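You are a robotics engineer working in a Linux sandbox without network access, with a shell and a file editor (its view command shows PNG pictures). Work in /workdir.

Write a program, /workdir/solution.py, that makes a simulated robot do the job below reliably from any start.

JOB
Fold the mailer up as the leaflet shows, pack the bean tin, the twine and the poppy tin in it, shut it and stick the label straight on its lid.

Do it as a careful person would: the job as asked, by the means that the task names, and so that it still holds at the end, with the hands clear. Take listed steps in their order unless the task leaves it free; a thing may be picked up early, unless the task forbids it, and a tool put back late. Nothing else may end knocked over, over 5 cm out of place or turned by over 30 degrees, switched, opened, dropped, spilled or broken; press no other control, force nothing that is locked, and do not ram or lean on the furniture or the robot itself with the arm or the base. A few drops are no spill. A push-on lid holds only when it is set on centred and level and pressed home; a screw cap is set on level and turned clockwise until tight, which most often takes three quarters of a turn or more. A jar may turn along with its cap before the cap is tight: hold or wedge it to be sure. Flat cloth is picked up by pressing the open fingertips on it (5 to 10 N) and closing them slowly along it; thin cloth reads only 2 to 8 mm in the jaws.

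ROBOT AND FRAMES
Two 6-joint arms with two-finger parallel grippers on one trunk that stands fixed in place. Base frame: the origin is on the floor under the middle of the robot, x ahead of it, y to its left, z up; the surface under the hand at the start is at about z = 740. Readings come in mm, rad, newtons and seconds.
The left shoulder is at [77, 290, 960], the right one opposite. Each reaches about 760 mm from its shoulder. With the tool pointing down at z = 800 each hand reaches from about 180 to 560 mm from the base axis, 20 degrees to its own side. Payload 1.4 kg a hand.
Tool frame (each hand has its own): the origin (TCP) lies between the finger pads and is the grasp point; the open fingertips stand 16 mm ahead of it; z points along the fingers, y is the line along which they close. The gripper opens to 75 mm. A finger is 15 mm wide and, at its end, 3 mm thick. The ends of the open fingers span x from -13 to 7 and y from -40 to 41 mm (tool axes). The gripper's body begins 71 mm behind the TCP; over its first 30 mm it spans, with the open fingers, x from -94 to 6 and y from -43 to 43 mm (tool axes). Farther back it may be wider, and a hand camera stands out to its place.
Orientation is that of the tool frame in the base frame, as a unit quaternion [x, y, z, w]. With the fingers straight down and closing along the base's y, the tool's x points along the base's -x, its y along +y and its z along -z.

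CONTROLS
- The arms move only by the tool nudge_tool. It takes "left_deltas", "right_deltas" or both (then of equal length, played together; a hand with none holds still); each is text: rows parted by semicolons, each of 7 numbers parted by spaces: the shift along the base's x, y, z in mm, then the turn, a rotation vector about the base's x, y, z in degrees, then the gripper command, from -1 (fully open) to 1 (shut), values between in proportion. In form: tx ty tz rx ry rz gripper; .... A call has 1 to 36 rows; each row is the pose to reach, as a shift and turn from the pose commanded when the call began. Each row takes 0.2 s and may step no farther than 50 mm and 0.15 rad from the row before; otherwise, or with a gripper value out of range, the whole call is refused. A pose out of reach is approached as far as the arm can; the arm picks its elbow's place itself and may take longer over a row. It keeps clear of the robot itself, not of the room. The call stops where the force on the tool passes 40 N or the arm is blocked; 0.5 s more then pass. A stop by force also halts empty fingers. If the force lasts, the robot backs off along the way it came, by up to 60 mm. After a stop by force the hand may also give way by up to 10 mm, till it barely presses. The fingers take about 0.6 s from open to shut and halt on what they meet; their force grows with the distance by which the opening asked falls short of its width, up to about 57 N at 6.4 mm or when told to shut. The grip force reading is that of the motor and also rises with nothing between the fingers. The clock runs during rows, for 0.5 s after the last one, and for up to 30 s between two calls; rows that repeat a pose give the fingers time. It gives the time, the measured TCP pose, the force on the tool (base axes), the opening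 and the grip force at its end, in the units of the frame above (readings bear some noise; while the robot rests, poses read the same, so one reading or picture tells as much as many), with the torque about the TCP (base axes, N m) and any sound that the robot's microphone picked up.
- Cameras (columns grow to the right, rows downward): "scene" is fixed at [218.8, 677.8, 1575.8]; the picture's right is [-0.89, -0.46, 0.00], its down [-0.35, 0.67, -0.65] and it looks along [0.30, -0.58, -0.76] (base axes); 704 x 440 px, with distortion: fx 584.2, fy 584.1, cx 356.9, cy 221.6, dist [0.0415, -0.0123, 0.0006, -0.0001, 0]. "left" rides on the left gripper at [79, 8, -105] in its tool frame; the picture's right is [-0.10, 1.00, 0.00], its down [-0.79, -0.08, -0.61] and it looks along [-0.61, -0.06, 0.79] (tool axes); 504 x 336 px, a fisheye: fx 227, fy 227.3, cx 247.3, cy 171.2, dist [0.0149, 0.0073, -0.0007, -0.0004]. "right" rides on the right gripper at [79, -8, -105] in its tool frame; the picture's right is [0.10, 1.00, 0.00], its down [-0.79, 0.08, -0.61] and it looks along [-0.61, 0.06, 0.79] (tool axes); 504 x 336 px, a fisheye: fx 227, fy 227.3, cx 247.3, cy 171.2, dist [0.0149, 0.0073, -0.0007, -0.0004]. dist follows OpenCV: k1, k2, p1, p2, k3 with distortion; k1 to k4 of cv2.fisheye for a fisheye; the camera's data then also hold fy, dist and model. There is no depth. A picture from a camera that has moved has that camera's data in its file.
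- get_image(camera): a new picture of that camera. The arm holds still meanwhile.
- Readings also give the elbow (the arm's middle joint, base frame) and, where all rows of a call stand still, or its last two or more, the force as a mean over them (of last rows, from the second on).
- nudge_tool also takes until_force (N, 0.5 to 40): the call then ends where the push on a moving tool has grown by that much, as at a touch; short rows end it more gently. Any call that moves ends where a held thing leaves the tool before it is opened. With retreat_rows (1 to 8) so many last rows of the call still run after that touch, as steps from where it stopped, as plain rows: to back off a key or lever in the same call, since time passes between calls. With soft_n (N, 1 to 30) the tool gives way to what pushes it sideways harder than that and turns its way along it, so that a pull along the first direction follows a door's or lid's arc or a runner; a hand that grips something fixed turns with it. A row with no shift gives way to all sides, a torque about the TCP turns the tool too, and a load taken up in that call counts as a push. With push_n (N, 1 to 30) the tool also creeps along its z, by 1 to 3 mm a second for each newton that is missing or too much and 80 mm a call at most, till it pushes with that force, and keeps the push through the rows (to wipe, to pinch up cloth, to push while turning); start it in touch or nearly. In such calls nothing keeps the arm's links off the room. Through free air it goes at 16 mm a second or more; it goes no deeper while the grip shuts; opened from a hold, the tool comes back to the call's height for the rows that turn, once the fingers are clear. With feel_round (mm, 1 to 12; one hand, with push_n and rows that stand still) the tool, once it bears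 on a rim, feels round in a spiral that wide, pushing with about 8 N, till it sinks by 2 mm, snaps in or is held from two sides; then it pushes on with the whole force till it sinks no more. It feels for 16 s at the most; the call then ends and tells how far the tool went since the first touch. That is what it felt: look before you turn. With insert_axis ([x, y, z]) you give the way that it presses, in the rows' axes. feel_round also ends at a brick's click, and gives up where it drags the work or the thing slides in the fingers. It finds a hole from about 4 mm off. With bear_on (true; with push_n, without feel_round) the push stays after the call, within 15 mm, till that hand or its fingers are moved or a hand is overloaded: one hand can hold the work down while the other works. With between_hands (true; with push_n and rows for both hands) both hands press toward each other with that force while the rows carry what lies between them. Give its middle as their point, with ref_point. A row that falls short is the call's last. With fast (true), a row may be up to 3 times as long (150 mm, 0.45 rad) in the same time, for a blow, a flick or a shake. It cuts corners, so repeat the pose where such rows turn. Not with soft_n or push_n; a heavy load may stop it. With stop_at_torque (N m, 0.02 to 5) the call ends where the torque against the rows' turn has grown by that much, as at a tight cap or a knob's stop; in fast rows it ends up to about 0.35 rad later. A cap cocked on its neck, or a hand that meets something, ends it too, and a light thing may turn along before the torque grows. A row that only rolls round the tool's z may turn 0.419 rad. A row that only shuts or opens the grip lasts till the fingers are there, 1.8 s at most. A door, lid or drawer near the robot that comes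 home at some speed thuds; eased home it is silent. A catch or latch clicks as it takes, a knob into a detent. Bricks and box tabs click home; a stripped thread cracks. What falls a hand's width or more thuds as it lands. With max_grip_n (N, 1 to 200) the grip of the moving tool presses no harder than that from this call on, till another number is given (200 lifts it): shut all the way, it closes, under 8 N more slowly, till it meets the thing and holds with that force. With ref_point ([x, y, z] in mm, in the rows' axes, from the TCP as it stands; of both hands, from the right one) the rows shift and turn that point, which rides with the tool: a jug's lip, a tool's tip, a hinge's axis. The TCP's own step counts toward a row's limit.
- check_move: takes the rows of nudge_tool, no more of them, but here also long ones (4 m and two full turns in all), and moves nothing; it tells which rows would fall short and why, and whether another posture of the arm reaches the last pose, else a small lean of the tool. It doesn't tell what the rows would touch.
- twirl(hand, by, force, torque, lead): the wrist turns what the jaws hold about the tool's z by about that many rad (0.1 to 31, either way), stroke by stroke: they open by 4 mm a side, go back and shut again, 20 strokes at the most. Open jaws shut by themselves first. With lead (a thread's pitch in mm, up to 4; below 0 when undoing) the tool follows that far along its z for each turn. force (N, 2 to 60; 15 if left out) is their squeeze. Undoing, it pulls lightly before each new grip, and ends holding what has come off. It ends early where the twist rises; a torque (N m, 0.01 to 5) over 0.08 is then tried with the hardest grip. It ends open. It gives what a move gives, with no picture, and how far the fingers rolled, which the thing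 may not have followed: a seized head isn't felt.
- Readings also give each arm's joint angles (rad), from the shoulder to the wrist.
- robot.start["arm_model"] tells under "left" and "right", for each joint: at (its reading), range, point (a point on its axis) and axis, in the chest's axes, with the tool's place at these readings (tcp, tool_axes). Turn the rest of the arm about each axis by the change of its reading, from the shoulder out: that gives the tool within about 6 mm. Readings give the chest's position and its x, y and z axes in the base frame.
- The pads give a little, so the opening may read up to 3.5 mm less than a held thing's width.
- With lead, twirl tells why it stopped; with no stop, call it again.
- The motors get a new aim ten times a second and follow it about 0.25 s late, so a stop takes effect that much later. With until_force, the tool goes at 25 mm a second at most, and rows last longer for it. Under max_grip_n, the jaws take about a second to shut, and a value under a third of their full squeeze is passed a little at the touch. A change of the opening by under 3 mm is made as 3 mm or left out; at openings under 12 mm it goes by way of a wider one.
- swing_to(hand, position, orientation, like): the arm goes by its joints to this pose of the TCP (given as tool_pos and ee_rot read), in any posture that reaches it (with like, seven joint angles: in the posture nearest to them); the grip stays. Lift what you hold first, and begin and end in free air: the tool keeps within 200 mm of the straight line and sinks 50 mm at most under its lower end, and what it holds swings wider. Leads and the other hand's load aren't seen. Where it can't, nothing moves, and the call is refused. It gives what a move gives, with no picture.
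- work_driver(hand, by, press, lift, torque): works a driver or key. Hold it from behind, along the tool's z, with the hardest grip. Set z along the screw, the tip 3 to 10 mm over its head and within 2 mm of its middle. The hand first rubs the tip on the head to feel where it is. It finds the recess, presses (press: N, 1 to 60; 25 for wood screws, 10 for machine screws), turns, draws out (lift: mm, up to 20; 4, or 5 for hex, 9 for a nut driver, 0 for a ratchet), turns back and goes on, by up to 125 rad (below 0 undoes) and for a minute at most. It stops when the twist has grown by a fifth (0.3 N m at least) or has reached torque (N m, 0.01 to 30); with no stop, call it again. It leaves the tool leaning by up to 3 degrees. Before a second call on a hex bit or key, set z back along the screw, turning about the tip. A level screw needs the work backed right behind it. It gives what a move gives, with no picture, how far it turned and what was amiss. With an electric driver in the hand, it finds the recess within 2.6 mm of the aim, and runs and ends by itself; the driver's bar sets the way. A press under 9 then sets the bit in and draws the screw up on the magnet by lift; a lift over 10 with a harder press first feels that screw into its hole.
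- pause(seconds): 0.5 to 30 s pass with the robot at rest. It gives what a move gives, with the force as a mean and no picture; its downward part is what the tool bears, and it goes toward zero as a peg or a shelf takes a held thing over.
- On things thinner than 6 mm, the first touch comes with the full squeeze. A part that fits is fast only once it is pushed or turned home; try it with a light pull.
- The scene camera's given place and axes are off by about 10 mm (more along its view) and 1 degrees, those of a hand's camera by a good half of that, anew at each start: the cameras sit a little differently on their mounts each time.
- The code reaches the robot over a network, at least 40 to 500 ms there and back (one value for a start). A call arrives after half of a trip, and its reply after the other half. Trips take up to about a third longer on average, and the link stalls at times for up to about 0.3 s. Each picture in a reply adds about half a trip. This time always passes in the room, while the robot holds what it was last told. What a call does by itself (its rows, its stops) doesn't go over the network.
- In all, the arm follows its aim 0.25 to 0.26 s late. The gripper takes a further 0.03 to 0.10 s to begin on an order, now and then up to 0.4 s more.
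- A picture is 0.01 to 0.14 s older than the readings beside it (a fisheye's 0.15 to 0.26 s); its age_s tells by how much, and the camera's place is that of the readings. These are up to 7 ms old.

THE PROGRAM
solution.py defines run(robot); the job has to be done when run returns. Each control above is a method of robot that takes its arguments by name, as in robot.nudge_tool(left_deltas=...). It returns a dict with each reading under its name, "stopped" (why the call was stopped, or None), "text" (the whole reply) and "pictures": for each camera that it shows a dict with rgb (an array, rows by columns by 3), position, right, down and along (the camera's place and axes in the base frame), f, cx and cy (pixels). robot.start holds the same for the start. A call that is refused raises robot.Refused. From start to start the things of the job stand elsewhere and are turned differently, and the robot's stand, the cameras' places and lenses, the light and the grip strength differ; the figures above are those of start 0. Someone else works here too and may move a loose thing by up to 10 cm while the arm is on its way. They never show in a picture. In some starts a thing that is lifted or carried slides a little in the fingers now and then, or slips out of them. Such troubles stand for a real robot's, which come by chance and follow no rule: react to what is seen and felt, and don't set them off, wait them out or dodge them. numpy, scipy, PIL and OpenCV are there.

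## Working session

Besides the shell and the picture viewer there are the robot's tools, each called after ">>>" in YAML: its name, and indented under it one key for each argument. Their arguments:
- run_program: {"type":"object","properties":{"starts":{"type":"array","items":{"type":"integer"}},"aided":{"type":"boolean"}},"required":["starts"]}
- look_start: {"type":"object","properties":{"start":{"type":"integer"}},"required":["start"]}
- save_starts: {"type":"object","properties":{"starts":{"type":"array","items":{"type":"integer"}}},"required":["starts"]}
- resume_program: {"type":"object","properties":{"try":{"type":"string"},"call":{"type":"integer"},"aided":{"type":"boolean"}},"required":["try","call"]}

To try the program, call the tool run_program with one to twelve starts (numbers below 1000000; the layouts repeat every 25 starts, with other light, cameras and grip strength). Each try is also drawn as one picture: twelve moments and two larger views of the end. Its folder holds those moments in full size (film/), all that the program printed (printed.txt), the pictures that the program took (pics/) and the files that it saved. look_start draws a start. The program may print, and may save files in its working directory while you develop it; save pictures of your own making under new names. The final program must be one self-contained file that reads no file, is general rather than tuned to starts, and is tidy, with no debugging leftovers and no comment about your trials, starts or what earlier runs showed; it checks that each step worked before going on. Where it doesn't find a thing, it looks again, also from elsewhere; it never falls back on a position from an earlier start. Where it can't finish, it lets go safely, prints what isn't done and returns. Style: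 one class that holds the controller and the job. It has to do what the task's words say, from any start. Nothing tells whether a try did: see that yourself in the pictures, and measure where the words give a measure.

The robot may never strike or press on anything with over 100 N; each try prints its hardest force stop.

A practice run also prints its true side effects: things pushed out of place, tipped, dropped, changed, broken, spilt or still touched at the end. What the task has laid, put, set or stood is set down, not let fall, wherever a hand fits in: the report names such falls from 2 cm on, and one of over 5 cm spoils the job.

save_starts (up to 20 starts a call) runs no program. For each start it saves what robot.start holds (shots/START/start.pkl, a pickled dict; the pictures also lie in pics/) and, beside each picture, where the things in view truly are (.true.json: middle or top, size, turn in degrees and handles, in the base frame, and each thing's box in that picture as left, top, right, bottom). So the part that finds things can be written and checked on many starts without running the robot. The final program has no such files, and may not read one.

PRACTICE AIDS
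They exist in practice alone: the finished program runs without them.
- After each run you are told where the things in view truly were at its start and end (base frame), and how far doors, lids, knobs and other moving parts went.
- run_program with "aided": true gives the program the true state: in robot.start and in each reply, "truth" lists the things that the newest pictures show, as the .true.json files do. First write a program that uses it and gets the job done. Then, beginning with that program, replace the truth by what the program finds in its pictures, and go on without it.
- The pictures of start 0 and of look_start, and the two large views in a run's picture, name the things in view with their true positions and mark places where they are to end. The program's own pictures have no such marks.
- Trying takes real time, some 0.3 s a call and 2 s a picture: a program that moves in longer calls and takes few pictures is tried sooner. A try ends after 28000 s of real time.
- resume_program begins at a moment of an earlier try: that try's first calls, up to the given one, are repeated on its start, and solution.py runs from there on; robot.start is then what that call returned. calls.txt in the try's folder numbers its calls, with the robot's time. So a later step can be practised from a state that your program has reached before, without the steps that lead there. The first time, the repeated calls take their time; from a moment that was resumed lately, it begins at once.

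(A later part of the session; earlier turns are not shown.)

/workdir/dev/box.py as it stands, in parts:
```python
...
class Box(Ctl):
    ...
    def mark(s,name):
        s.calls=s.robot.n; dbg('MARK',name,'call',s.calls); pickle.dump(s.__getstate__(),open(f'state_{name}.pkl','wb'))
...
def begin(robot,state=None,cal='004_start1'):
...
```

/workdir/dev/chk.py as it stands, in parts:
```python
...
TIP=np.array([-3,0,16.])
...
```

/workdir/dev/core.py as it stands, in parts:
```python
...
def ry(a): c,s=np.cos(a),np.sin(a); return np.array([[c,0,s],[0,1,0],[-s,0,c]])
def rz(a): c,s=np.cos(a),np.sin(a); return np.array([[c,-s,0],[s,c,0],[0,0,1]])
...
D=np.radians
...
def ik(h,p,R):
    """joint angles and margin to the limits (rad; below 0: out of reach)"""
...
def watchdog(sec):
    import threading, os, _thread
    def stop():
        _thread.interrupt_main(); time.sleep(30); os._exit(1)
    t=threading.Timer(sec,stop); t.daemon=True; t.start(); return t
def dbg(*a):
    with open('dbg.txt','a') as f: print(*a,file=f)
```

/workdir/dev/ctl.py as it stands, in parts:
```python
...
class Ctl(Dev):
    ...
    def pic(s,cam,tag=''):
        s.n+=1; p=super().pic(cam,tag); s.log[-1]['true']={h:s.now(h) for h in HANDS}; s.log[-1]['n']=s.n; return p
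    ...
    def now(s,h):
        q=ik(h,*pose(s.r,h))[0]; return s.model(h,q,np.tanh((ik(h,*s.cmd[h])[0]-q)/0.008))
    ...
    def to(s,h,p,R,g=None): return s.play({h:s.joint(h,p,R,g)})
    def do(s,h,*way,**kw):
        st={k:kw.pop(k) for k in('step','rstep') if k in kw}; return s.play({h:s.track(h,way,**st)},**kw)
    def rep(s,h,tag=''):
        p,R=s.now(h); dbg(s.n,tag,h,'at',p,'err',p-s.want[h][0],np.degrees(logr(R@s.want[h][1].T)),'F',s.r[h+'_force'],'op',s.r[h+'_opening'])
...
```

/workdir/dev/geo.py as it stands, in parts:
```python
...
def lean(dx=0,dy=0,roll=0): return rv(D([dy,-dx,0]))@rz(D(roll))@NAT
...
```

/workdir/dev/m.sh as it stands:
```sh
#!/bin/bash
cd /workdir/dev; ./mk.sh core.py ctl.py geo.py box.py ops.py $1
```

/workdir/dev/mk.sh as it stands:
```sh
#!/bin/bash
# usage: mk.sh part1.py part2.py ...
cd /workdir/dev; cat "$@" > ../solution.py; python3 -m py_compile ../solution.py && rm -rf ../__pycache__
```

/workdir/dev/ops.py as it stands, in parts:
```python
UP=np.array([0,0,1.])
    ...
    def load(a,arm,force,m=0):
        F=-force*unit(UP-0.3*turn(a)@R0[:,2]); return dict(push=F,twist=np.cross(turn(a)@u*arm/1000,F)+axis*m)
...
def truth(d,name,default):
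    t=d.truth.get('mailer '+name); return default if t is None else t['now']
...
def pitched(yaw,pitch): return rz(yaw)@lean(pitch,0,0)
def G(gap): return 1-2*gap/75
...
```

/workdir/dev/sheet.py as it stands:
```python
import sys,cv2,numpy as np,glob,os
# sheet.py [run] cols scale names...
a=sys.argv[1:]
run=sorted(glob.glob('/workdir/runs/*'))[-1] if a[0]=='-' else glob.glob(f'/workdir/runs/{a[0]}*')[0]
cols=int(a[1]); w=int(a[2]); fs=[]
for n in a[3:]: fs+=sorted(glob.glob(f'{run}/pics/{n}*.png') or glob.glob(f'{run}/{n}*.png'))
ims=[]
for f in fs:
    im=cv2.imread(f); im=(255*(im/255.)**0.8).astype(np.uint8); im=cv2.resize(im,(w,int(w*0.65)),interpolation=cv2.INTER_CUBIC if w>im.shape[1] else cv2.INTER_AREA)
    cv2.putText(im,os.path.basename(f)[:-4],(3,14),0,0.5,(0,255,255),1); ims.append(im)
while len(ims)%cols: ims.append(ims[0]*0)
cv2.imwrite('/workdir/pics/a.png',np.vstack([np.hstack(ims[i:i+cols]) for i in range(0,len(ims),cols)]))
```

View /workdir/pics/b.png

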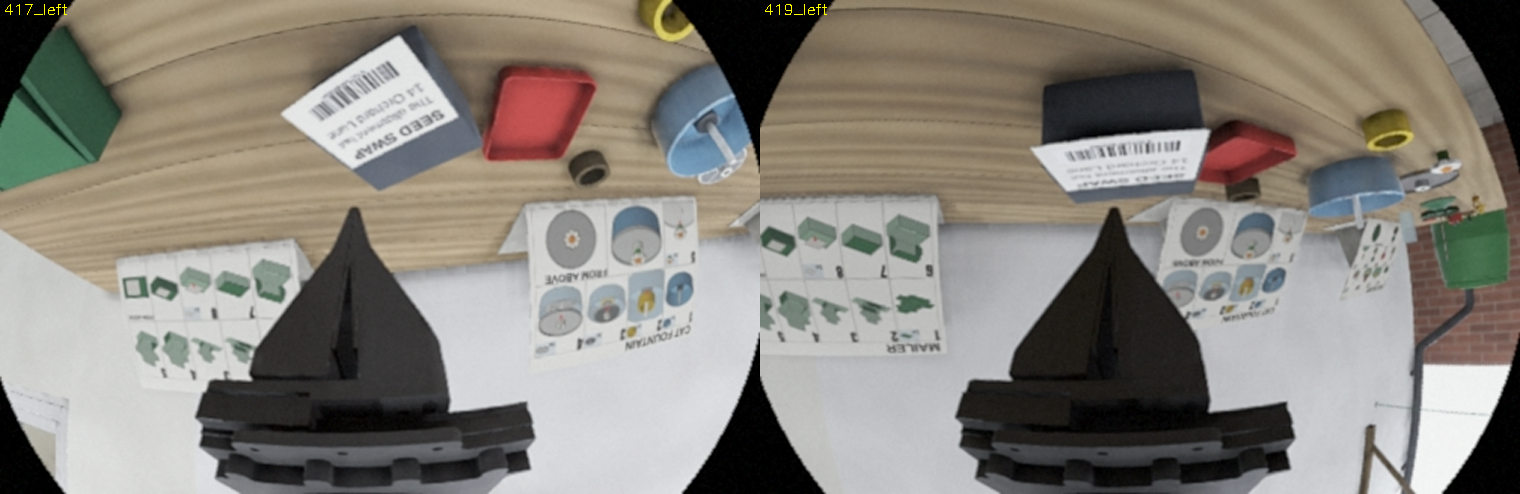

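View /workdir/pics/a.png

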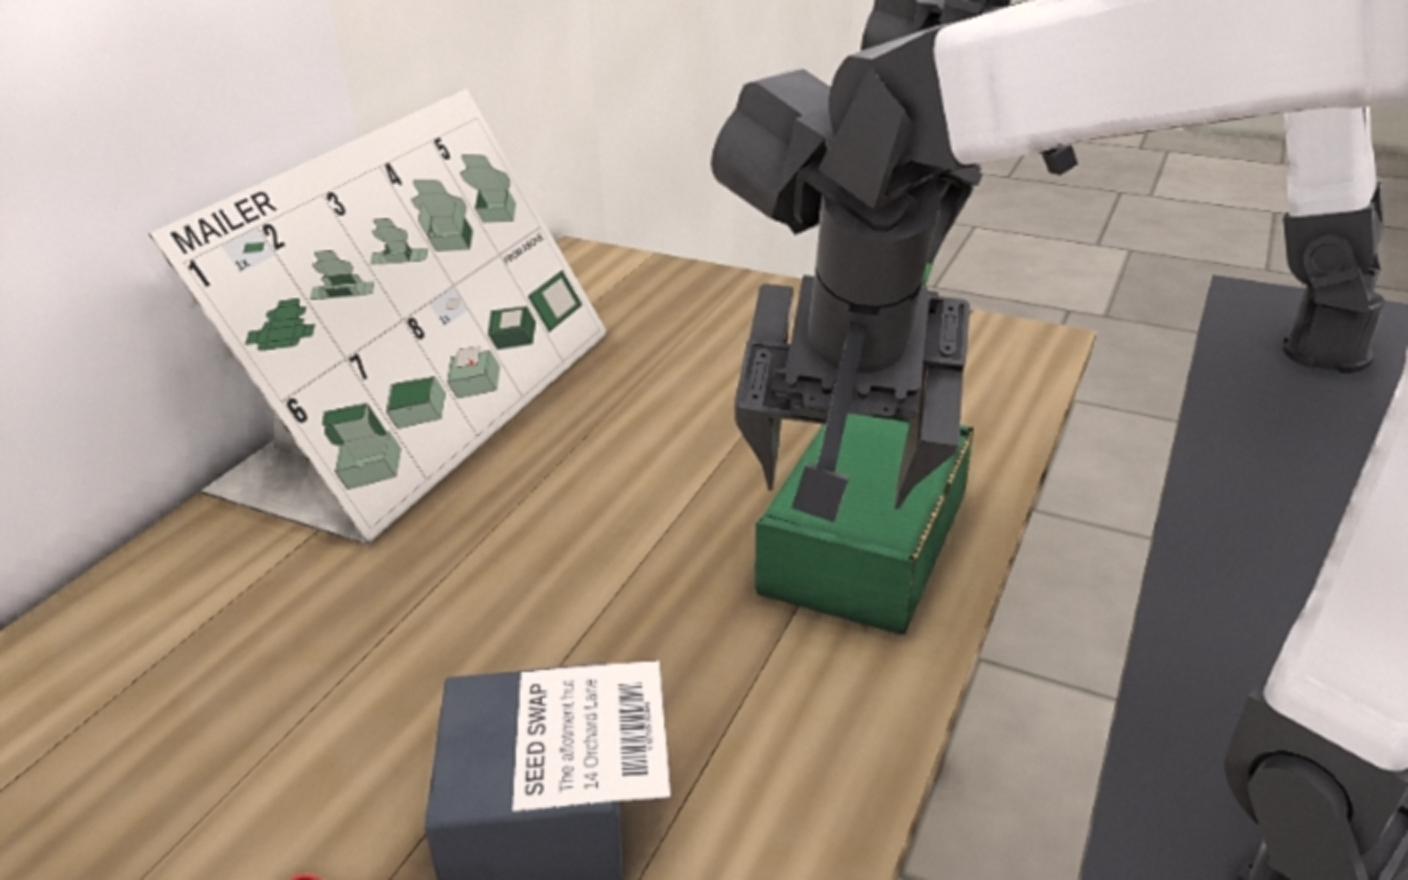

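```bash
cd /workdir/dev; ls ../runs/00[1-4]*/pics | head -80 | tr '\n' ' '; cat > t13.py <<'E'
from chk import *
import json
# pinch poses at the label's overhang
for n in range(12):
    T={t['name']:t for f in('scene','left','right') for t in json.load(open(f'../shots/{n}/pics/000_{f}.true.json'))['things']}
    L=T['label']; a=D(L['yaw']+90); u=np.array([np.cos(a),np.sin(a),0]); e=np.array(L['centre'])-u*(45.5-15)
    out=[]
    for pitch in(45,60,70,80,90):
        best=[]
        for roll in(-90,90):
            b=(-9,0)
            for dy in range(-60,61,10):
                R=rz(a+D(dy))@ry(D(-pitch))@lean(0,0,roll); m=ik('left',e-R@TIP,R)[1]
                if m>0.08 and (b[0]<0.08 or abs(dy)<abs(b[1])): b=(m,dy)
            best.append('%+3d'%b[1] if b[0]>0 else '  .')
        out.append('%d:%s'%(pitch,'/'.join(best)))
    print(n,np.round(e[:2]),L['yaw']+90,' '.join(out))
for x0,y0 in((385,-30),(430,0),(480,50),(520,100)):
  for name,a,e in(('front',0,(-30,0)),('side',-90,(0,40)),('side60',-60,(0,40))):
    out=[]
    for pitch in(45,60,70,80,90):
        out.append('%d:'%pitch+'/'.join('%.2f'%ik('left',np.array([x0+e[0],y0+e[1],818])-(R:=rz(D(a))@ry(D(-pitch))@lean(0,0,roll))@TIP,R)[1] for roll in(-90,90)))
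    print(x0,y0,name,' '.join(out))
E
python3 t13.py
```

```text
../runs/002_start0/pics: 000_left.json 000_left.png 000_right.json 000_right.png 000_scene.json 000_scene.png 003_scene.json 003_scene.png  ../runs/003_start0/pics: 000_left.json 000_left.png 000_right.json 000_right.png 000_scene.json 000_scene.png 004_scene.json 004_scene.png 006_left.json 006_left.png 009_left.json 009_left.png 011_left.json 011_left.png 014_left.json 014_left.png 016_left.json 016_left.png 019_left.json 019_left.png 021_left.json 021_left.png 024_left.json 024_left.png 026_left.json 026_left.png 028_left.json 028_left.png 031_left.json 031_left.png 033_left.json 033_left.png 036_left.json 036_left.png 039_left.json 039_left.png 041_left.json 041_left.png 046_right.json 046_right.png 049_right.json 049_right.png 051_right.json 051_right.png 054_right.json 054_right.png 056_right.json 056_right.png 058_right.json 058_right.png 061_right.json 061_right.png 063_right.json 063_right.png 066_right.json 066_right.png  ../runs/004_start1/pics: 000_left.json 000_left.png 000_right.json 000_right.png 000_scene.json 000_scene.png 003_scene.json 003_scene.png 007_left.json 007_left.png 009_left.json 0 [575. 412.] -27.0 45:+20/ +0 60:+10/ +0 70: +0/ +0 80: +0/ +0 90:  ./ +0
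1 [430. 293.] 31.0 45: +0/-10 60: +0/-10 70: +0/-50 80:+10/  . 90:  ./  .
2 [426. 366.] 2.0 45: +0/ +0 60: +0/ +0 70:+30/-10 80:+50/-30 90:  ./  .
3 [451. 404.] -36.0 45:+30/ +0 60:+30/ +0 70:+20/ +0 80:  ./ +0 90:  ./  .
4 [359. 434.] -32.0 45:+40/ +0 60:  ./ +0 70:  ./ +0 80:  ./ +0 90:  ./  .
5 [536. 368.] -27.0 45:+10/ +0 60:+10/ +0 70: +0/ +0 80:-10/ +0 90:  ./-20
6 [567. 294.] 12.0 45: +0/ +0 60: +0/ +0 70: +0/ +0 80:+10/+20 90:+30/-60
7 [477. 365.] 14.0 45: +0/ +0 60: +0/ +0 70:+10/-20 80:+30/-40 90:  ./  .
8 [345. 359.] 35.0 45: +0/-30 60: +0/-50 70:+10/-50 80:+20/+50 90:  ./  .
9 [277. 353.] -33.0 45:  ./ +0 60:-60/ +0 70:-40/ +0 80:-20/ +0 90: +0/ +0
10 [544. 399.] 10.0 45: +0/ +0 60: +0/ +0 70: +0/ +0 80:+20/-20 90:+50/-50
11 [451. 459.] 15.0 45: +0/ +0 60: +0/ +0 70:-20/ +0 80:+40/-30 90:  ./  .
385 -30 front 45:0.83/-0.40 60:0.59/-0.32 70:0.44/-0.19 80:0.31/0.08 90:-0.07/-0.37
385 -30 side 45:-0.41/0.83 60:-0.33/0.58 70:-0.20/0.43 80:0.07/0.30 90:-0.40/-0.09
385 -30 side60 45:0.26/0.78 60:0.30/0.60 70:0.09/0.31 80:-0.32/-0.10 90:-0.64/-0.45
430 0 front 45:0.89/-0.23 60:0.67/-0.13 70:0.53/0.00 80:0.43/0.08 90:-0.11/-0.40
430 0 side 45:-0.57/0.80 60:-0.53/0.54 70:-0.42/0.37 80:-0.13/0.22 90:-0.26/0.04
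430 0 side60 45:0.13/0.92 60:0.20/0.74 70:0.22/0.47 80:-0.19/0.06 90:-0.54/-0.31
480 50 front 45:0.98/-0.03 60:0.79/0.06 70:0.67/0.17 80:0.24/-0.05 90:-0.18/-0.44
480 50 side 45:-0.79/0.77 60:-0.81/0.50 70:-0.79/0.32 80:-0.65/0.15 90:-0.10/0.02
480 50 side60 45:-0.04/0.98 60:0.05/0.78 70:0.16/0.68 80:-0.02/0.27 90:-0.41/-0.15
520 100 front 45:1.00/0.13 60:0.84/0.20 70:0.53/0.28 80:0.13/-0.10 90:-0.23/-0.44
520 100 side 45:-0.98/0.35 60:-1.07/0.35 70:-1.00/0.31 80:-0.82/0.14 90:-0.77/-1.12
520 100 side60 45:-0.20/0.91 60:-0.09/0.69 70:0.04/0.57 80:0.17/0.48 90:-0.28/-0.01
```

```bash
cd /workdir/dev; cat > e15.py <<'E'
def lab(d,tag):
    t={t['name']:t for t in d.r.get('truth',[])}.get('label'); d.rep('left',tag); dbg('    ',t and {k:v for k,v in t.items() if k not in('name','box')})
def run(robot):
    watchdog(1500); h='left'
    d=begin(robot,'059/pressed'); L=d.truth['label']; a=D(L['yaw']+90); u=np.array([np.cos(a),np.sin(a),0]); e=np.array(L['centre'])-u*(45.5-14)
    R=rz(a)@ry(D(-60))@lean(0,0,-90)
    d.to(h,e-u*50+UP*90,R,G(30)); d.do(h,dict(p=e-u*45+UP*5),dict(p=e-u*10,step=6),dict(p=e,step=4),dict(n=2)); lab(d,'at'); d.pic('scene'); d.pic(h)
    d.do(h,dict(g=1,n=6),max_grip_n=30); lab(d,'shut'); d.pic('scene'); d.pic(h); d.mark('pinched')
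    for k in(15,35,60,100):
        d.do(h,dict(p=e+UP*k+u*k*0.1,step=5),dict(n=1)); lab(d,k); d.pic('scene')
    d.pic(h); d.mark('peeled')
    d.to('right',[400,60,900],pitched(D(70),45)); d.pic('right')
E
./m.sh e15.py
```

```text
(no output)
```

>>> resume_program:
  try: "059_start1"
  call: 350
  aided: true

```text
start 1: the program ran to its end; ended at 909 s after 18 calls; force stops 0; side effects: sp label is still touched; picture: runs/060_start1/film.png
truly, at the start (base frame, mm): mailer middle [372.0, -52.0, 741.0], turned -90.0 degrees; bean tin middle [578.0, -306.0, 748.0], turned -135.0 degrees; mailer inside top [376.0, -52.0, 743.0], turned -90.0 degrees; twine middle [727.0, -370.0, 749.0], turned 165.0 degrees; poppy tin middle [491.0, -406.0, 748.0], turned 135.0 degrees; label middle [456.0, 309.0, 815.0], turned -59.0 degrees; mailer left front ear middle [276.0, 71.0, 741.0], turned to -0.0 degrees (shut 90.0, open 0.0); mailer front wall middle [275.0, -52.0, 741.0], turned to 0.0 degrees (shut 90.0, open 0.0); mailer left outer wall middle [373.0, 83.0, 741.0], turned to 0.0 degrees (shut 90.0, open 0.0); mailer left wall top middle [373.0, 123.0, 741.0], turned to 0.0 degrees (shut 90.0, open 0.0); mailer left inner wall middle [373.0, 162.0, 741.0], turned to 0.0 degrees (shut 90.0, open 0.0); mailer left back ear middle [469.0, 70.0, 741.0], turned to 0.0 degrees (shut 90.0, open 0.0); mailer right front ear middle [275.0, -175.0, 741.0], turned to -0.0 degrees (shut 90.0, open 0.0); mailer back wall middle [470.0, -53.0, 741.0], turned to -0.0 degrees (shut 90.0, open 0.0); mailer right outer wall middle [372.0, -187.0, 741.0], turned to 0.0 degrees (shut 90.0, open 0.0); mailer right wall top middle [372.0, -227.0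, 741.0], turned to 0.0 degrees (shut 90.0, open 0.0)
truly, at the end (base frame, mm): label middle [434.0, 305.0, 850.0], turned -62.0 degrees; mailer left wall top middle [382.0, 68.0, 815.0], turned to 82.1 degrees (shut 90.0, open 0.0); label feeder middle [453.0, 316.0, 796.0], turned -62.0 degrees; mailer lid middle [384.0, -27.0, 812.0], turned to 91.1 degrees (shut 90.0, open 0.0); mailer left inner wall middle [382.0, 64.0, 779.0], turned to 97.3 degrees (shut 90.0, open 0.0); mailer left outer wall middle [382.0, 71.0, 778.0], turned to 89.7 degrees (shut 90.0, open 0.0); mailer left front ear middle [348.0, 67.0, 777.0], turned to 89.6 degrees (shut 90.0, open 0.0); mailer back wall middle [444.0, -26.0, 778.0], turned to 91.0 degrees (shut 90.0, open 0.0); mailer tuck flap middle [325.0, -28.0, 777.0], turned to 88.5 degrees (shut 90.0, open 0.0); mailer front wall middle [322.0, -28.0, 778.0], turned to 89.3 degrees (shut 90.0, open 0.0); mailer right wall top middle [385.0, -122.0, 815.0], turned to 82.2 degrees (shut 90.0, open 0.0); mailer right inner wall middle [385.0, -119.0, 779.0], turned to 97.2 degrees (shut 90.0, open 0.0); scrap tray middle [525.0, 490.0, 752.0], turned -90.0 degrees; new foam ring middle [365.0, 600.0, 754.0], turned 0.0 degrees; clogged foam ring middle [625.0, 610.0, 754.0], turned 0.0 degrees
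truly, parts that move: mailer left front ear turns from 90 (shut) to 0 (open) degrees: -0 at the start, -0 to 89.6 on the way, 89.6 at the end; mailer front wall turns from 90 (shut) to 0 (open) degrees: 0 at the start, 0 to 89.8 on the way, 89.3 at the end; mailer left outer wall turns from 90 (shut) to 0 (open) degrees: 0 at the start, 0 to 89.7 on the way, 89.7 at the end; mailer left wall top turns from 90 (shut) to 0 (open) degrees: 0 at the start, 0 to 82.1 on the way, 82.1 at the end; mailer left inner wall turns from 90 (shut) to 0 (open) degrees: 0 at the start, 0 to 97.3 on the way, 97.3 at the end; mailer left back ear turns from 90 (shut) to 0 (open) degrees: 0 at the start, 0 to 0 on the way, 0 at the end; mailer right front ear turns from 90 (shut) to 0 (open) degrees: -0 at the start, -0 to -0 on the way, -0 at the end; mailer back wall turns from 90 (shut) to 0 (open) degrees: -0 at the start, -0 to 91.1 on the way, 91 at the end
```

```bash
cd /workdir; cat runs/060*/dbg.txt | cut -c1-190; cd dev; python3 sheet.py - 3 520 '*'
```

```text
352 at left at [429.4 292.8 814. ] err [ 0.4  0.  -1. ] [-0.1  0.3 -0.4] F [-5.0, 0.2, 5.1] op 29.6
     {'centre': [456.0, 309.0, 815.0], 'size': [110.0, 91.0, 0.0], 'yaw': -59.0, 'tilt': 0, 'foot_top_z': [814.0, 816.0]}
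355 shut left at [434.2 292.4 820.7] err [ 5.2 -0.3  5.7] [ 0.7 -1.4  0.4] F [-6.8, 0.4, 3.3] op 0.2
     {'centre': [456.0, 309.0, 822.0], 'size': [110.0, 91.0, 0.0], 'yaw': -59.0, 'tilt': 0, 'foot_top_z': [814.0, 830.0]}
MARK pinched call 357
358 15 left at [433.7 291.2 823.2] err [ 3.4 -2.3 -6.8] [-1.3  1.2 -0.8] F [4.4, 1.3, -13.8] op 0.2
     {'centre': [455.0, 309.0, 823.0], 'size': [110.0, 91.0, 0.0], 'yaw': -59.0, 'tilt': 0, 'foot_top_z': [814.0, 832.0]}
360 35 left at [428.  292.3 825.2] err [ -4.   -2.3 -24.8] [-3.2  5.  -2. ] F [6.5, 0.2, -17.8] op 0.2
     {'centre': [449.0, 307.0, 824.0], 'size': [110.0, 91.0, 0.0], 'yaw': -61.0, 'tilt': 0, 'foot_top_z': [814.0, 834.0]}
362 60 left at [418.4 290.8 833.6] err [-15.7  -5.  -41.4] [-4.7  8.  -2.9] F [2.6, 0.2, -20.9] op 0.2
     {'centre': [438.0, 304.0, 830.0], 'size': [110.0, 91.0, 0.0], 'yaw': -62.0, 'tilt': 4, 'foot_top_z': [818.0, 842.0]}
364 100 left at [416.1 291.4 862. ] err [-21.5  -6.5 -53. ] [-5.6  9.9 -2.9] F [3.1, -0.2, -20.3] op 0.2
     {'centre': [434.0, 305.0, 849.0], 'size': [110.0, 91.0, 0.0], 'yaw': -61.0, 'tilt': 20, 'foot_top_z': [828.0, 870.0]}
MARK peeled call 366
```

View /workdir/pics/a.png

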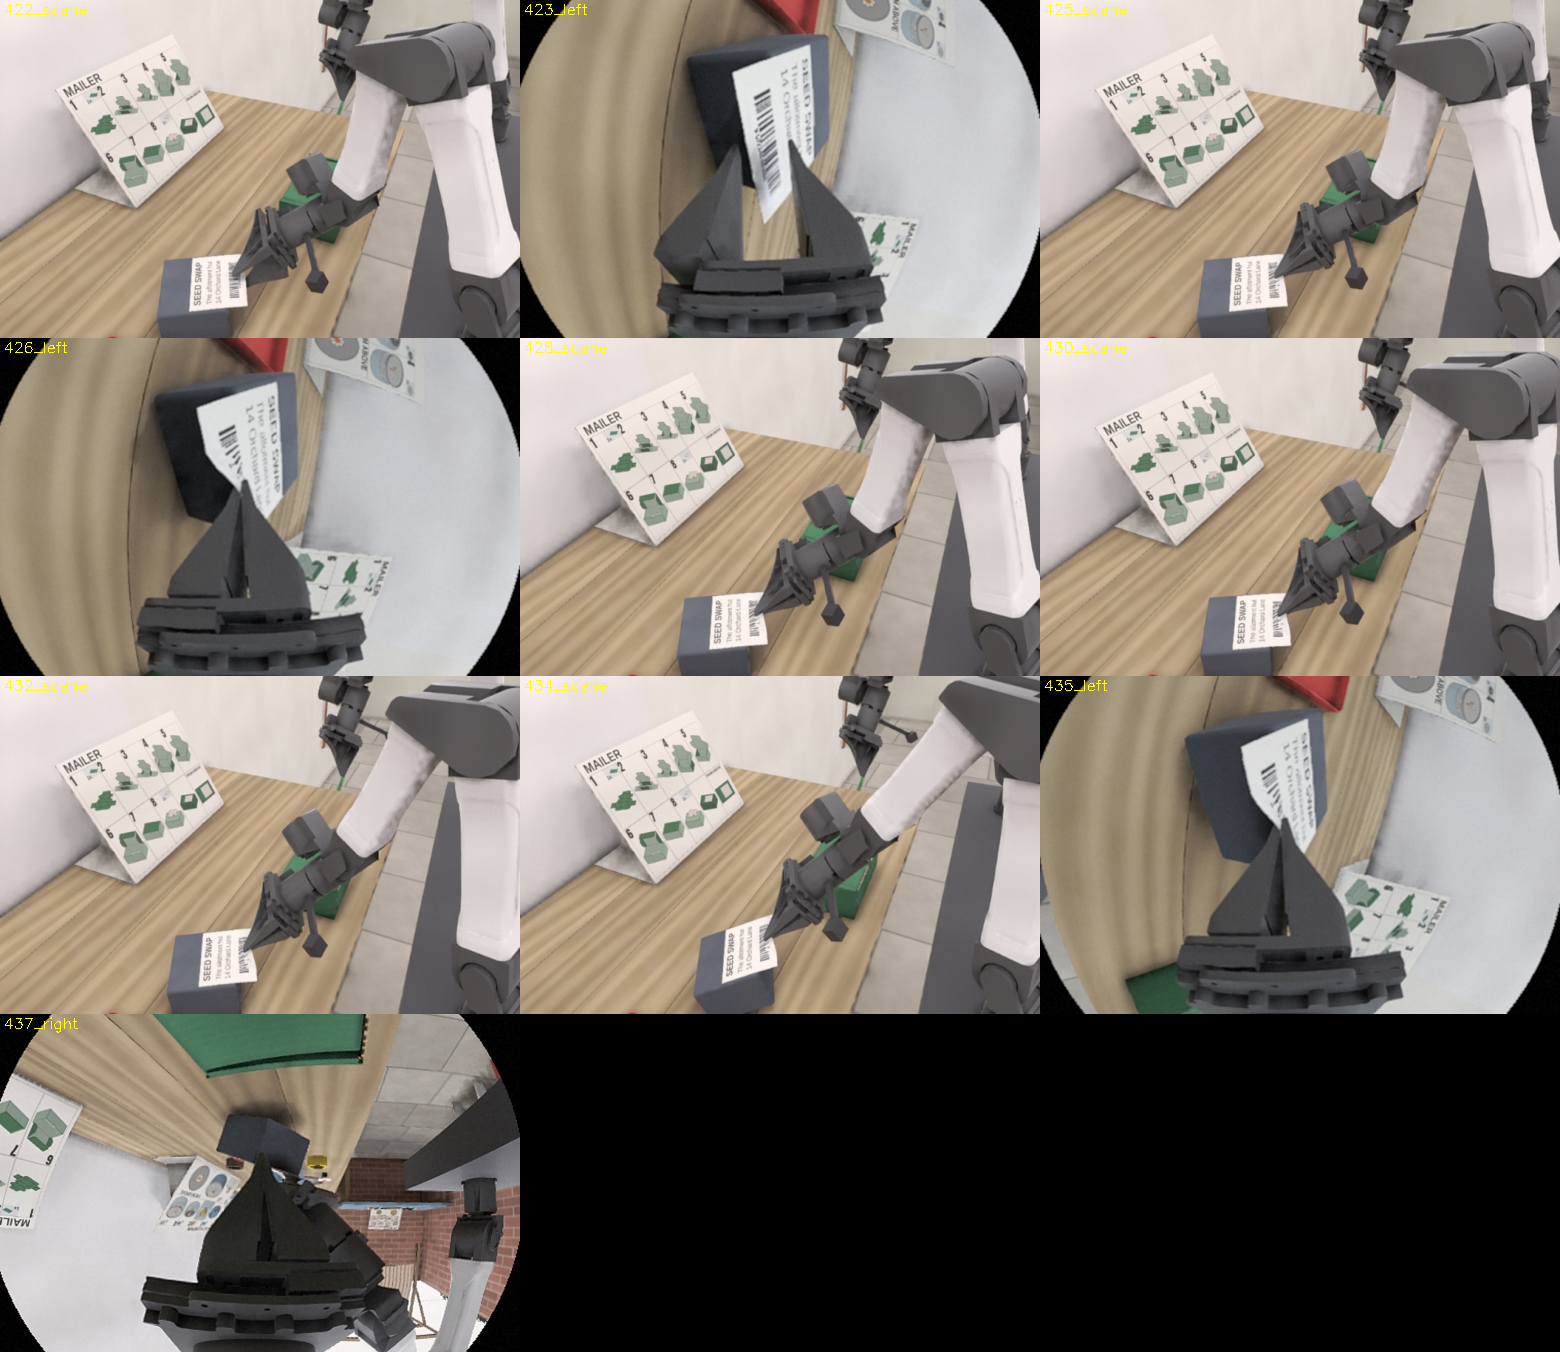

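```bash
cd /workdir/dev
cat > e15.py <<'E'
def lab(d,tag):
    T={t['name']:t for t in d.r.get('truth',[])}; t=T.get('label'); f=T.get('label feeder'); d.rep('left',tag); dbg('    ',t and (t['centre'],t['yaw'],t['tilt'],t['foot_top_z']),f and (f['centre'],f['tilt']))
def run(robot):
    watchdog(1500); h='left'
    d=begin(robot,'060/pinched'); a=D(31); u=np.array([np.cos(a),np.sin(a),0]); edge=np.array([456,309,815.])-u*22
    R=lambda p:rz(a)@ry(D(-p))@lean(0,0,-90)
    for s,ang,p in((0,60,30),(0,90,0),(8,110,-10),(16,125,-10),(28,130,-10),(40,130,-10),(55,130,-10),(70,125,-10),(90,120,-10)):
        L=10+s; d.do(h,dict(p=edge+u*(s-L*np.cos(D(ang)))+UP*L*np.sin(D(ang)),R=R(p),step=4),dict(n=2)); lab(d,s); d.pic('scene')
        if s in(0,16,40,90): d.pic(h)
    d.mark('peeled')
E
./m.sh e15.py
```

```text
(no output)
```

>>> resume_program:
  try: "060_start1"
  call: 357
  aided: true

```text
start 1: the program crashed; ended at 918 s after 18 calls; force stops 1, the hardest at 40 N; side effects: sp label is still touched; picture: runs/061_start1/film.png
truly, at the start (base frame, mm): mailer middle [372.0, -52.0, 741.0], turned -90.0 degrees; bean tin middle [578.0, -306.0, 748.0], turned -135.0 degrees; mailer inside top [376.0, -52.0, 743.0], turned -90.0 degrees; twine middle [727.0, -370.0, 749.0], turned 165.0 degrees; poppy tin middle [491.0, -406.0, 748.0], turned 135.0 degrees; label middle [456.0, 309.0, 815.0], turned -59.0 degrees; mailer left front ear middle [276.0, 71.0, 741.0], turned to -0.0 degrees (shut 90.0, open 0.0); mailer front wall middle [275.0, -52.0, 741.0], turned to 0.0 degrees (shut 90.0, open 0.0); mailer left outer wall middle [373.0, 83.0, 741.0], turned to 0.0 degrees (shut 90.0, open 0.0); mailer left wall top middle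 [373.0, 123.0, 741.0], turned to 0.0 degrees (shut 90.0, open 0.0); mailer left inner wall middle [373.0, 162.0, 741.0], turned to 0.0 degrees (shut 90.0, open 0.0); mailer left back ear middle [469.0, 70.0, 741.0], turned to 0.0 degrees (shut 90.0, open 0.0); mailer right front ear middle [275.0, -175.0, 741.0], turned to -0.0 degrees (shut 90.0, open 0.0); mailer back wall middle [470.0, -53.0, 741.0], turned to -0.0 degrees (shut 90.0, open 0.0); mailer right outer wall middle [372.0, -187.0, 741.0], turned to 0.0 degrees (shut 90.0, open 0.0); mailer right wall top middle [372.0, -227.0, 741.0], turned to 0.0 degrees (shut 90.0, open 0.0)
truly, at the end (base frame, mm): label middle [565.0, 342.0, 830.0], turned -57.0 degrees; label feeder middle [596.0, 362.0, 777.0], turned -57.0 degrees; mailer right wall top middle [385.0, -122.0, 815.0], turned to 82.2 degrees (shut 90.0, open 0.0); scrap tray middle [526.0, 491.0, 752.0], turned -88.0 degrees; mailer right outer wall middle [385.0, -126.0, 778.0], turned to 89.7 degrees (shut 90.0, open 0.0); mailer right inner wall middle [385.0, -119.0, 779.0], turned to 97.2 degrees (shut 90.0, open 0.0); mailer lid middle [384.0, -27.0, 812.0], turned to 91.1 degrees (shut 90.0, open 0.0); mailer back wall middle [444.0, -26.0, 778.0], turned to 91.0 degrees (shut 90.0, open 0.0); mailer front wall middle [322.0, -28.0, 778.0], turned to 89.3 degrees (shut 90.0, open 0.0); mailer left wall top middle [382.0, 68.0, 815.0], turned to 82.1 degrees (shut 90.0, open 0.0); mailer left outer wall middle [382.0, 71.0, 778.0], turned to 89.7 degrees (shut 90.0, open 0.0); mailer left inner wall middle [382.0, 64.0, 779.0], turned to 97.3 degrees (shut 90.0, open 0.0); new foam ring middle [365.0, 600.0, 754.0], turned 0.0 degrees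; cat fountain bowl middle [495.0, 750.0, 789.0], turned -90.0 degrees
truly, parts that move: mailer left front ear turns from 90 (shut) to 0 (open) degrees: -0 at the start, -0 to -0 on the way, -0 at the end; mailer front wall turns from 90 (shut) to 0 (open) degrees: 0 at the start, 0 to 89.3 on the way, 89.3 at the end; mailer left outer wall turns from 90 (shut) to 0 (open) degrees: 0 at the start, 0 to 89.7 on the way, 89.7 at the end; mailer left wall top turns from 90 (shut) to 0 (open) degrees: 0 at the start, 0 to 82.1 on the way, 82.1 at the end; mailer left inner wall turns from 90 (shut) to 0 (open) degrees: 0 at the start, 0 to 97.3 on the way, 97.3 at the end; mailer left back ear turns from 90 (shut) to 0 (open) degrees: 0 at the start, 0 to 0 on the way, 0 at the end; mailer right front ear turns from 90 (shut) to 0 (open) degrees: -0 at the start, -0 to -0 on the way, -0 at the end; mailer back wall turns from 90 (shut) to 0 (open) degrees: -0 at the start, -0 to 91 on the way, 91 at the end
Traceback (most recent call last):
  File "solution.py", line 535, in run
    L=10+s; d.do(h,dict(p=edge+u*(s-L*np.cos(D(ang)))+UP*L*np.sin(D(ang)),R=R(p),step=4),dict(n=2)); lab(d,s); d.pic('scene')
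            ~~~~^^^^^^^^^^^^^^^^^^^^^^^^^^^^^^^^^^^^^^^^^^^^^^^^^^^^^^^^^^^^^^^^^^^^^^^^^^^^^^^^^^^
  File "solution.py", line 233, in do
    st={k:kw.pop(k) for k in('step','rstep') if k in kw}; return s.play({h:s.track(h,way,**st)},**kw)
                                                                           ~~~~~~~^^^^^^^^^^^^
  File "solution.py", line 220, in track
    if m<0: s.cant(h,p,m)
            ~~~~~~^^^^^^^
  File "solution.py", line 156, in cant
    if m<-0.15 and hasattr(s,'robot'): raise RuntimeError('unreachable')
                                       ^^^^^^^^^^^^^^^^^^^^^^^^^^^^^^^^^
RuntimeError: unreachable
```

```bash
cd /workdir; cat runs/061*/dbg.txt | cut -c1-190; cd dev; python3 sheet.py - 4 390 '*'
```

```text
358 0 left at [438.5 294.8 826.4] err [ 5.6 -0.3  2.8] [-0.  -1.3 -0.2] F [-6.3, 0.3, 1.3] op 0.2
     ([456.0, 309.0, 828.0], -59.0, 0, [814.0, 842.0]) ([488.0, 328.0, 777.0], 0)
361 0 left at [442.5 298.4 827. ] err [5.3 0.8 2. ] [-0.3 -1.3 -0.1] F [-9.7, -0.4, 0.7] op 0.2
     ([456.0, 309.0, 830.0], -59.0, 0, [814.0, 846.0]) ([488.0, 328.0, 777.0], 0)
364 8 left at [445.5 300.6 827.8] err [-3.8 -4.4 -4.1] [-1.4  0.7  0.1] F [-11.5, -2.2, -1.6] op 0.2
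     ([456.0, 309.0, 830.0], -59.0, 0, [814.0, 846.0]) ([488.0, 328.0, 777.0], 0)
366 16 left at [447.2 302.9 829.5] err [-16.5 -10.7  -6.8] [-1.7  3.9 -0.2] F [-15.4, -4.3, -3.6] op 0.2
     ([456.0, 309.0, 830.0], -59.0, 0, [814.0, 845.0]) ([488.0, 328.0, 777.0], 0)
369 28 left at [450.6 304.8 831.1] err [-31.5 -19.8 -13. ] [-4.   7.7 -0.2] F [-20.4, -5.4, -6.5] op 0.0
     ([457.0, 310.0, 831.0], -59.0, 1, [816.0, 847.0]) ([489.0, 328.0, 779.0], 1)
371 40 left at [470.6 309.8 844.6] err [-28.3 -25.   -8.7] [-4.1  6.7  1.7] F [-28.0, -8.2, -4.1] op 0.0
     ([476.0, 315.0, 840.0], -57.0, 8, [821.0, 859.0]) ([503.0, 332.0, 785.0], 8)
unreachable left [520.1 347.5 864.8] -0.016085153051581536
unreachable left [520.1 347.5 864.8] -0.05696841791625906
unreachable left [520.1 347.5 864.8] -0.05696841791625906
unreachable left [520.1 347.5 864.8] -0.05696841791625906
   >> 374 ['stopped in row 9 (left hand): the force on the tool passed its limit at 40 N (the readings are from after the stop); the commanded pose is now the measured one']
374 55 left at [559.  331.4 840.8] err [0. 0. 0.] [0. 0. 0.] F [12.3, 1.5, 1.9] op 0.0
     ([565.0, 342.0, 830.0], -57.0, 0, [814.0, 846.0]) ([596.0, 362.0, 777.0], 0)
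unreachable left [536.5 357.4 880.5] -0.07655667463354221
unreachable left [536.5 357.4 880.5] -0.10905844575557239
unreachable left [536.5 357.4 880.5] -0.18272696371001074
```

View /workdir/pics/a.png

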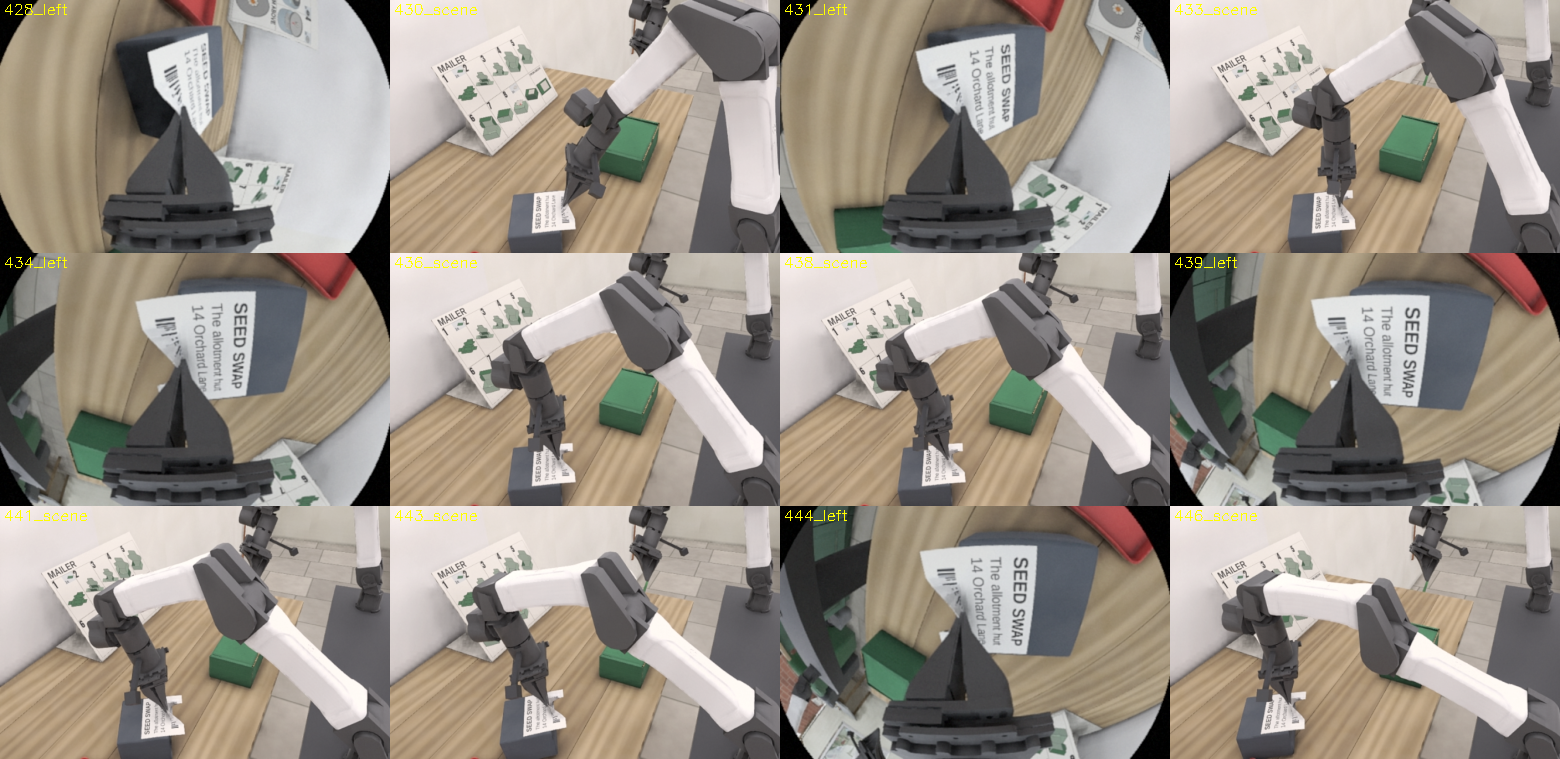

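```bash
cd /workdir; python3 - <<'E'
import cv2,glob,numpy as np
def crop(run,n,x0,y0,w,h,k):
    im=cv2.imread(glob.glob(f'runs/{run}*/pics/{n}*.png')[0]); return cv2.resize(im[y0:y0+h,x0:x0+w],(520,520),interpolation=cv2.INTER_CUBIC)
a=[crop('060','426',140,20,170,170,3),crop('061','431',160,20,170,170,3),crop('061','439',160,20,170,170,3)]
b=[crop('060','434',230,300,140,140,3),crop('061','436',190,300,140,140,3),crop('061','441',190,300,140,140,3)]
cv2.imwrite('pics/a.png',np.vstack([np.hstack(a),np.hstack(b)]))
E
```

```text
(no output)
```

View /workdir/pics/a.png

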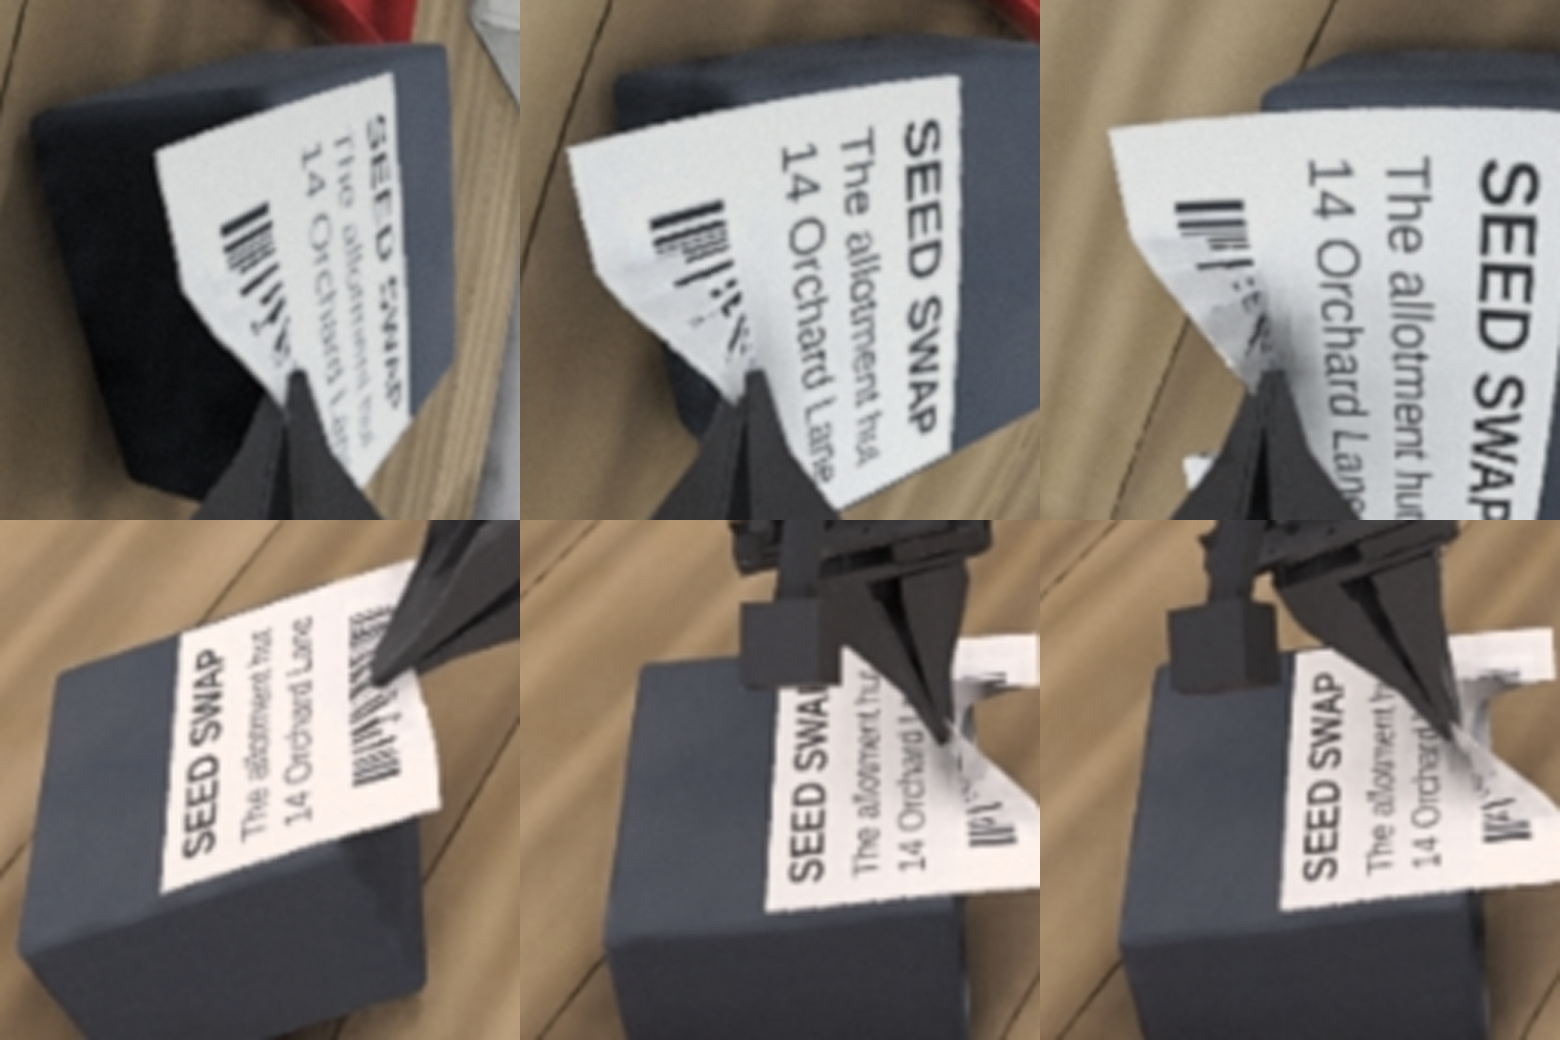

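```bash
cd /workdir/dev
cat > e15.py <<'E'
def lab(d,tag):
    T={t['name']:t for t in d.r.get('truth',[])}; t=T.get('label'); f=T.get('label feeder'); d.rep('left',tag); dbg('    ',t and (t['centre'],t['yaw'],t['tilt'],t['foot_top_z']),f and (f['centre'],f['tilt']))
def run(robot):
    watchdog(1500); h='left'
    d=begin(robot,'059/pressed'); L=d.truth['label']; a=D(L['yaw']+90); u=np.array([np.cos(a),np.sin(a),0]); v=np.cross(UP,u); e=np.array(L['centre'])-u*(45.5-14)+v*44
    R=rz(a)@ry(D(-62))@lean(0,0,-90)
    d.to(h,e-u*50+UP*90,R,G(30)); d.do(h,dict(p=e-u*45+UP*5),dict(p=e-u*10,step=6),dict(p=e+UP*2,step=4),dict(n=2)); lab(d,'at')
    d.do(h,dict(g=1,n=6),max_grip_n=30); lab(d,'shut'); d.pic('scene'); d.pic(h); d.mark('pinched'); e=d.now(h)[0]
    for k,s in((10,1),(20,4),(32,9),(45,15),(60,22),(80,30),(110,40)):
        d.do(h,dict(p=e+UP*k-v*s+u*3,step=5),dict(n=2)); lab(d,k); d.pic('scene')
        if (d.want[h][0]-d.now(h)[0])[2]>26: break
    d.pic(h); d.mark('peeled')
E
./m.sh e15.py
```

```text
(no output)
```

>>> resume_program:
  try: "059_start1"
  call: 350
  aided: true

```text
start 1: the program ran to its end; ended at 912 s after 20 calls; force stops 0; side effects: sp label is still touched; picture: runs/062_start1/film.png
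truly, at the start (base frame, mm): mailer middle [372.0, -52.0, 741.0], turned -90.0 degrees; bean tin middle [578.0, -306.0, 748.0], turned -135.0 degrees; mailer inside top [376.0, -52.0, 743.0], turned -90.0 degrees; twine middle [727.0, -370.0, 749.0], turned 165.0 degrees; poppy tin middle [491.0, -406.0, 748.0], turned 135.0 degrees; label middle [456.0, 309.0, 815.0], turned -59.0 degrees; mailer left front ear middle [276.0, 71.0, 741.0], turned to -0.0 degrees (shut 90.0, open 0.0); mailer front wall middle [275.0, -52.0, 741.0], turned to 0.0 degrees (shut 90.0, open 0.0); mailer left outer wall middle [373.0, 83.0, 741.0], turned to 0.0 degrees (shut 90.0, open 0.0); mailer left wall top middle [373.0, 123.0, 741.0], turned to 0.0 degrees (shut 90.0, open 0.0); mailer left inner wall middle [373.0, 162.0, 741.0], turned to 0.0 degrees (shut 90.0, open 0.0); mailer left back ear middle [469.0, 70.0, 741.0], turned to 0.0 degrees (shut 90.0, open 0.0); mailer right front ear middle [275.0, -175.0, 741.0], turned to -0.0 degrees (shut 90.0, open 0.0); mailer back wall middle [470.0, -53.0, 741.0], turned to -0.0 degrees (shut 90.0, open 0.0); mailer right outer wall middle [372.0, -187.0, 741.0], turned to 0.0 degrees (shut 90.0, open 0.0); mailer right wall top middle [372.0, -227.0, 741.0], turned to 0.0 degrees (shut 90.0, open 0.0)
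truly, at the end (base frame, mm): label middle [468.0, 273.0, 913.0], turned -67.0 degrees; label feeder middle [488.0, 328.0, 777.0], turned -59.0 degrees; mailer right wall top middle [385.0, -122.0, 815.0], turned to 82.2 degrees (shut 90.0, open 0.0); mailer right outer wall middle [385.0, -126.0, 778.0], turned to 89.7 degrees (shut 90.0, open 0.0); mailer right inner wall middle [385.0, -119.0, 779.0], turned to 97.2 degrees (shut 90.0, open 0.0); mailer left wall top middle [382.0, 68.0, 815.0], turned to 82.1 degrees (shut 90.0, open 0.0); mailer lid middle [384.0, -27.0, 812.0], turned to 91.1 degrees (shut 90.0, open 0.0); mailer left outer wall middle [382.0, 71.0, 778.0], turned to 89.7 degrees (shut 90.0, open 0.0); mailer left inner wall middle [382.0, 64.0, 779.0], turned to 97.3 degrees (shut 90.0, open 0.0); mailer left lid wing middle [383.0, 58.0, 785.0], turned to 92.8 degrees (shut 90.0, open 0.0); mailer back wall middle [444.0, -26.0, 778.0], turned to 91.0 degrees (shut 90.0, open 0.0); mailer tuck flap middle [325.0, -28.0, 777.0], turned to 88.5 degrees (shut 90.0, open 0.0); scrap tray middle [525.0, 490.0, 752.0], turned -90.0 degrees; mailer front wall middle [322.0, -28.0, 778.0], turned to 89.3 degrees (shut 90.0, open 0.0); new foam ring middle [365.0, 600.0, 754.0], turned 0.0 degrees; clogged foam ring middle [625.0, 610.0, 754.0], turned 0.0 degrees
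truly, parts that move: mailer left front ear turns from 90 (shut) to 0 (open) degrees: -0 at the start, -0 to 89.6 on the way, 89.6 at the end; mailer front wall turns from 90 (shut) to 0 (open) degrees: 0 at the start, 0 to 89.3 on the way, 89.3 at the end; mailer left outer wall turns from 90 (shut) to 0 (open) degrees: 0 at the start, 0 to 89.7 on the way, 89.7 at the end; mailer left wall top turns from 90 (shut) to 0 (open) degrees: 0 at the start, 0 to 82.1 on the way, 82.1 at the end; mailer left inner wall turns from 90 (shut) to 0 (open) degrees: 0 at the start, 0 to 97.3 on the way, 97.3 at the end; mailer left back ear turns from 90 (shut) to 0 (open) degrees: 0 at the start, 0 to 0 on the way, 0 at the end; mailer right front ear turns from 90 (shut) to 0 (open) degrees: -0 at the start, -0 to -0 on the way, -0 at the end; mailer back wall turns from 90 (shut) to 0 (open) degrees: -0 at the start, -0 to 91 on the way, 91 at the end
```

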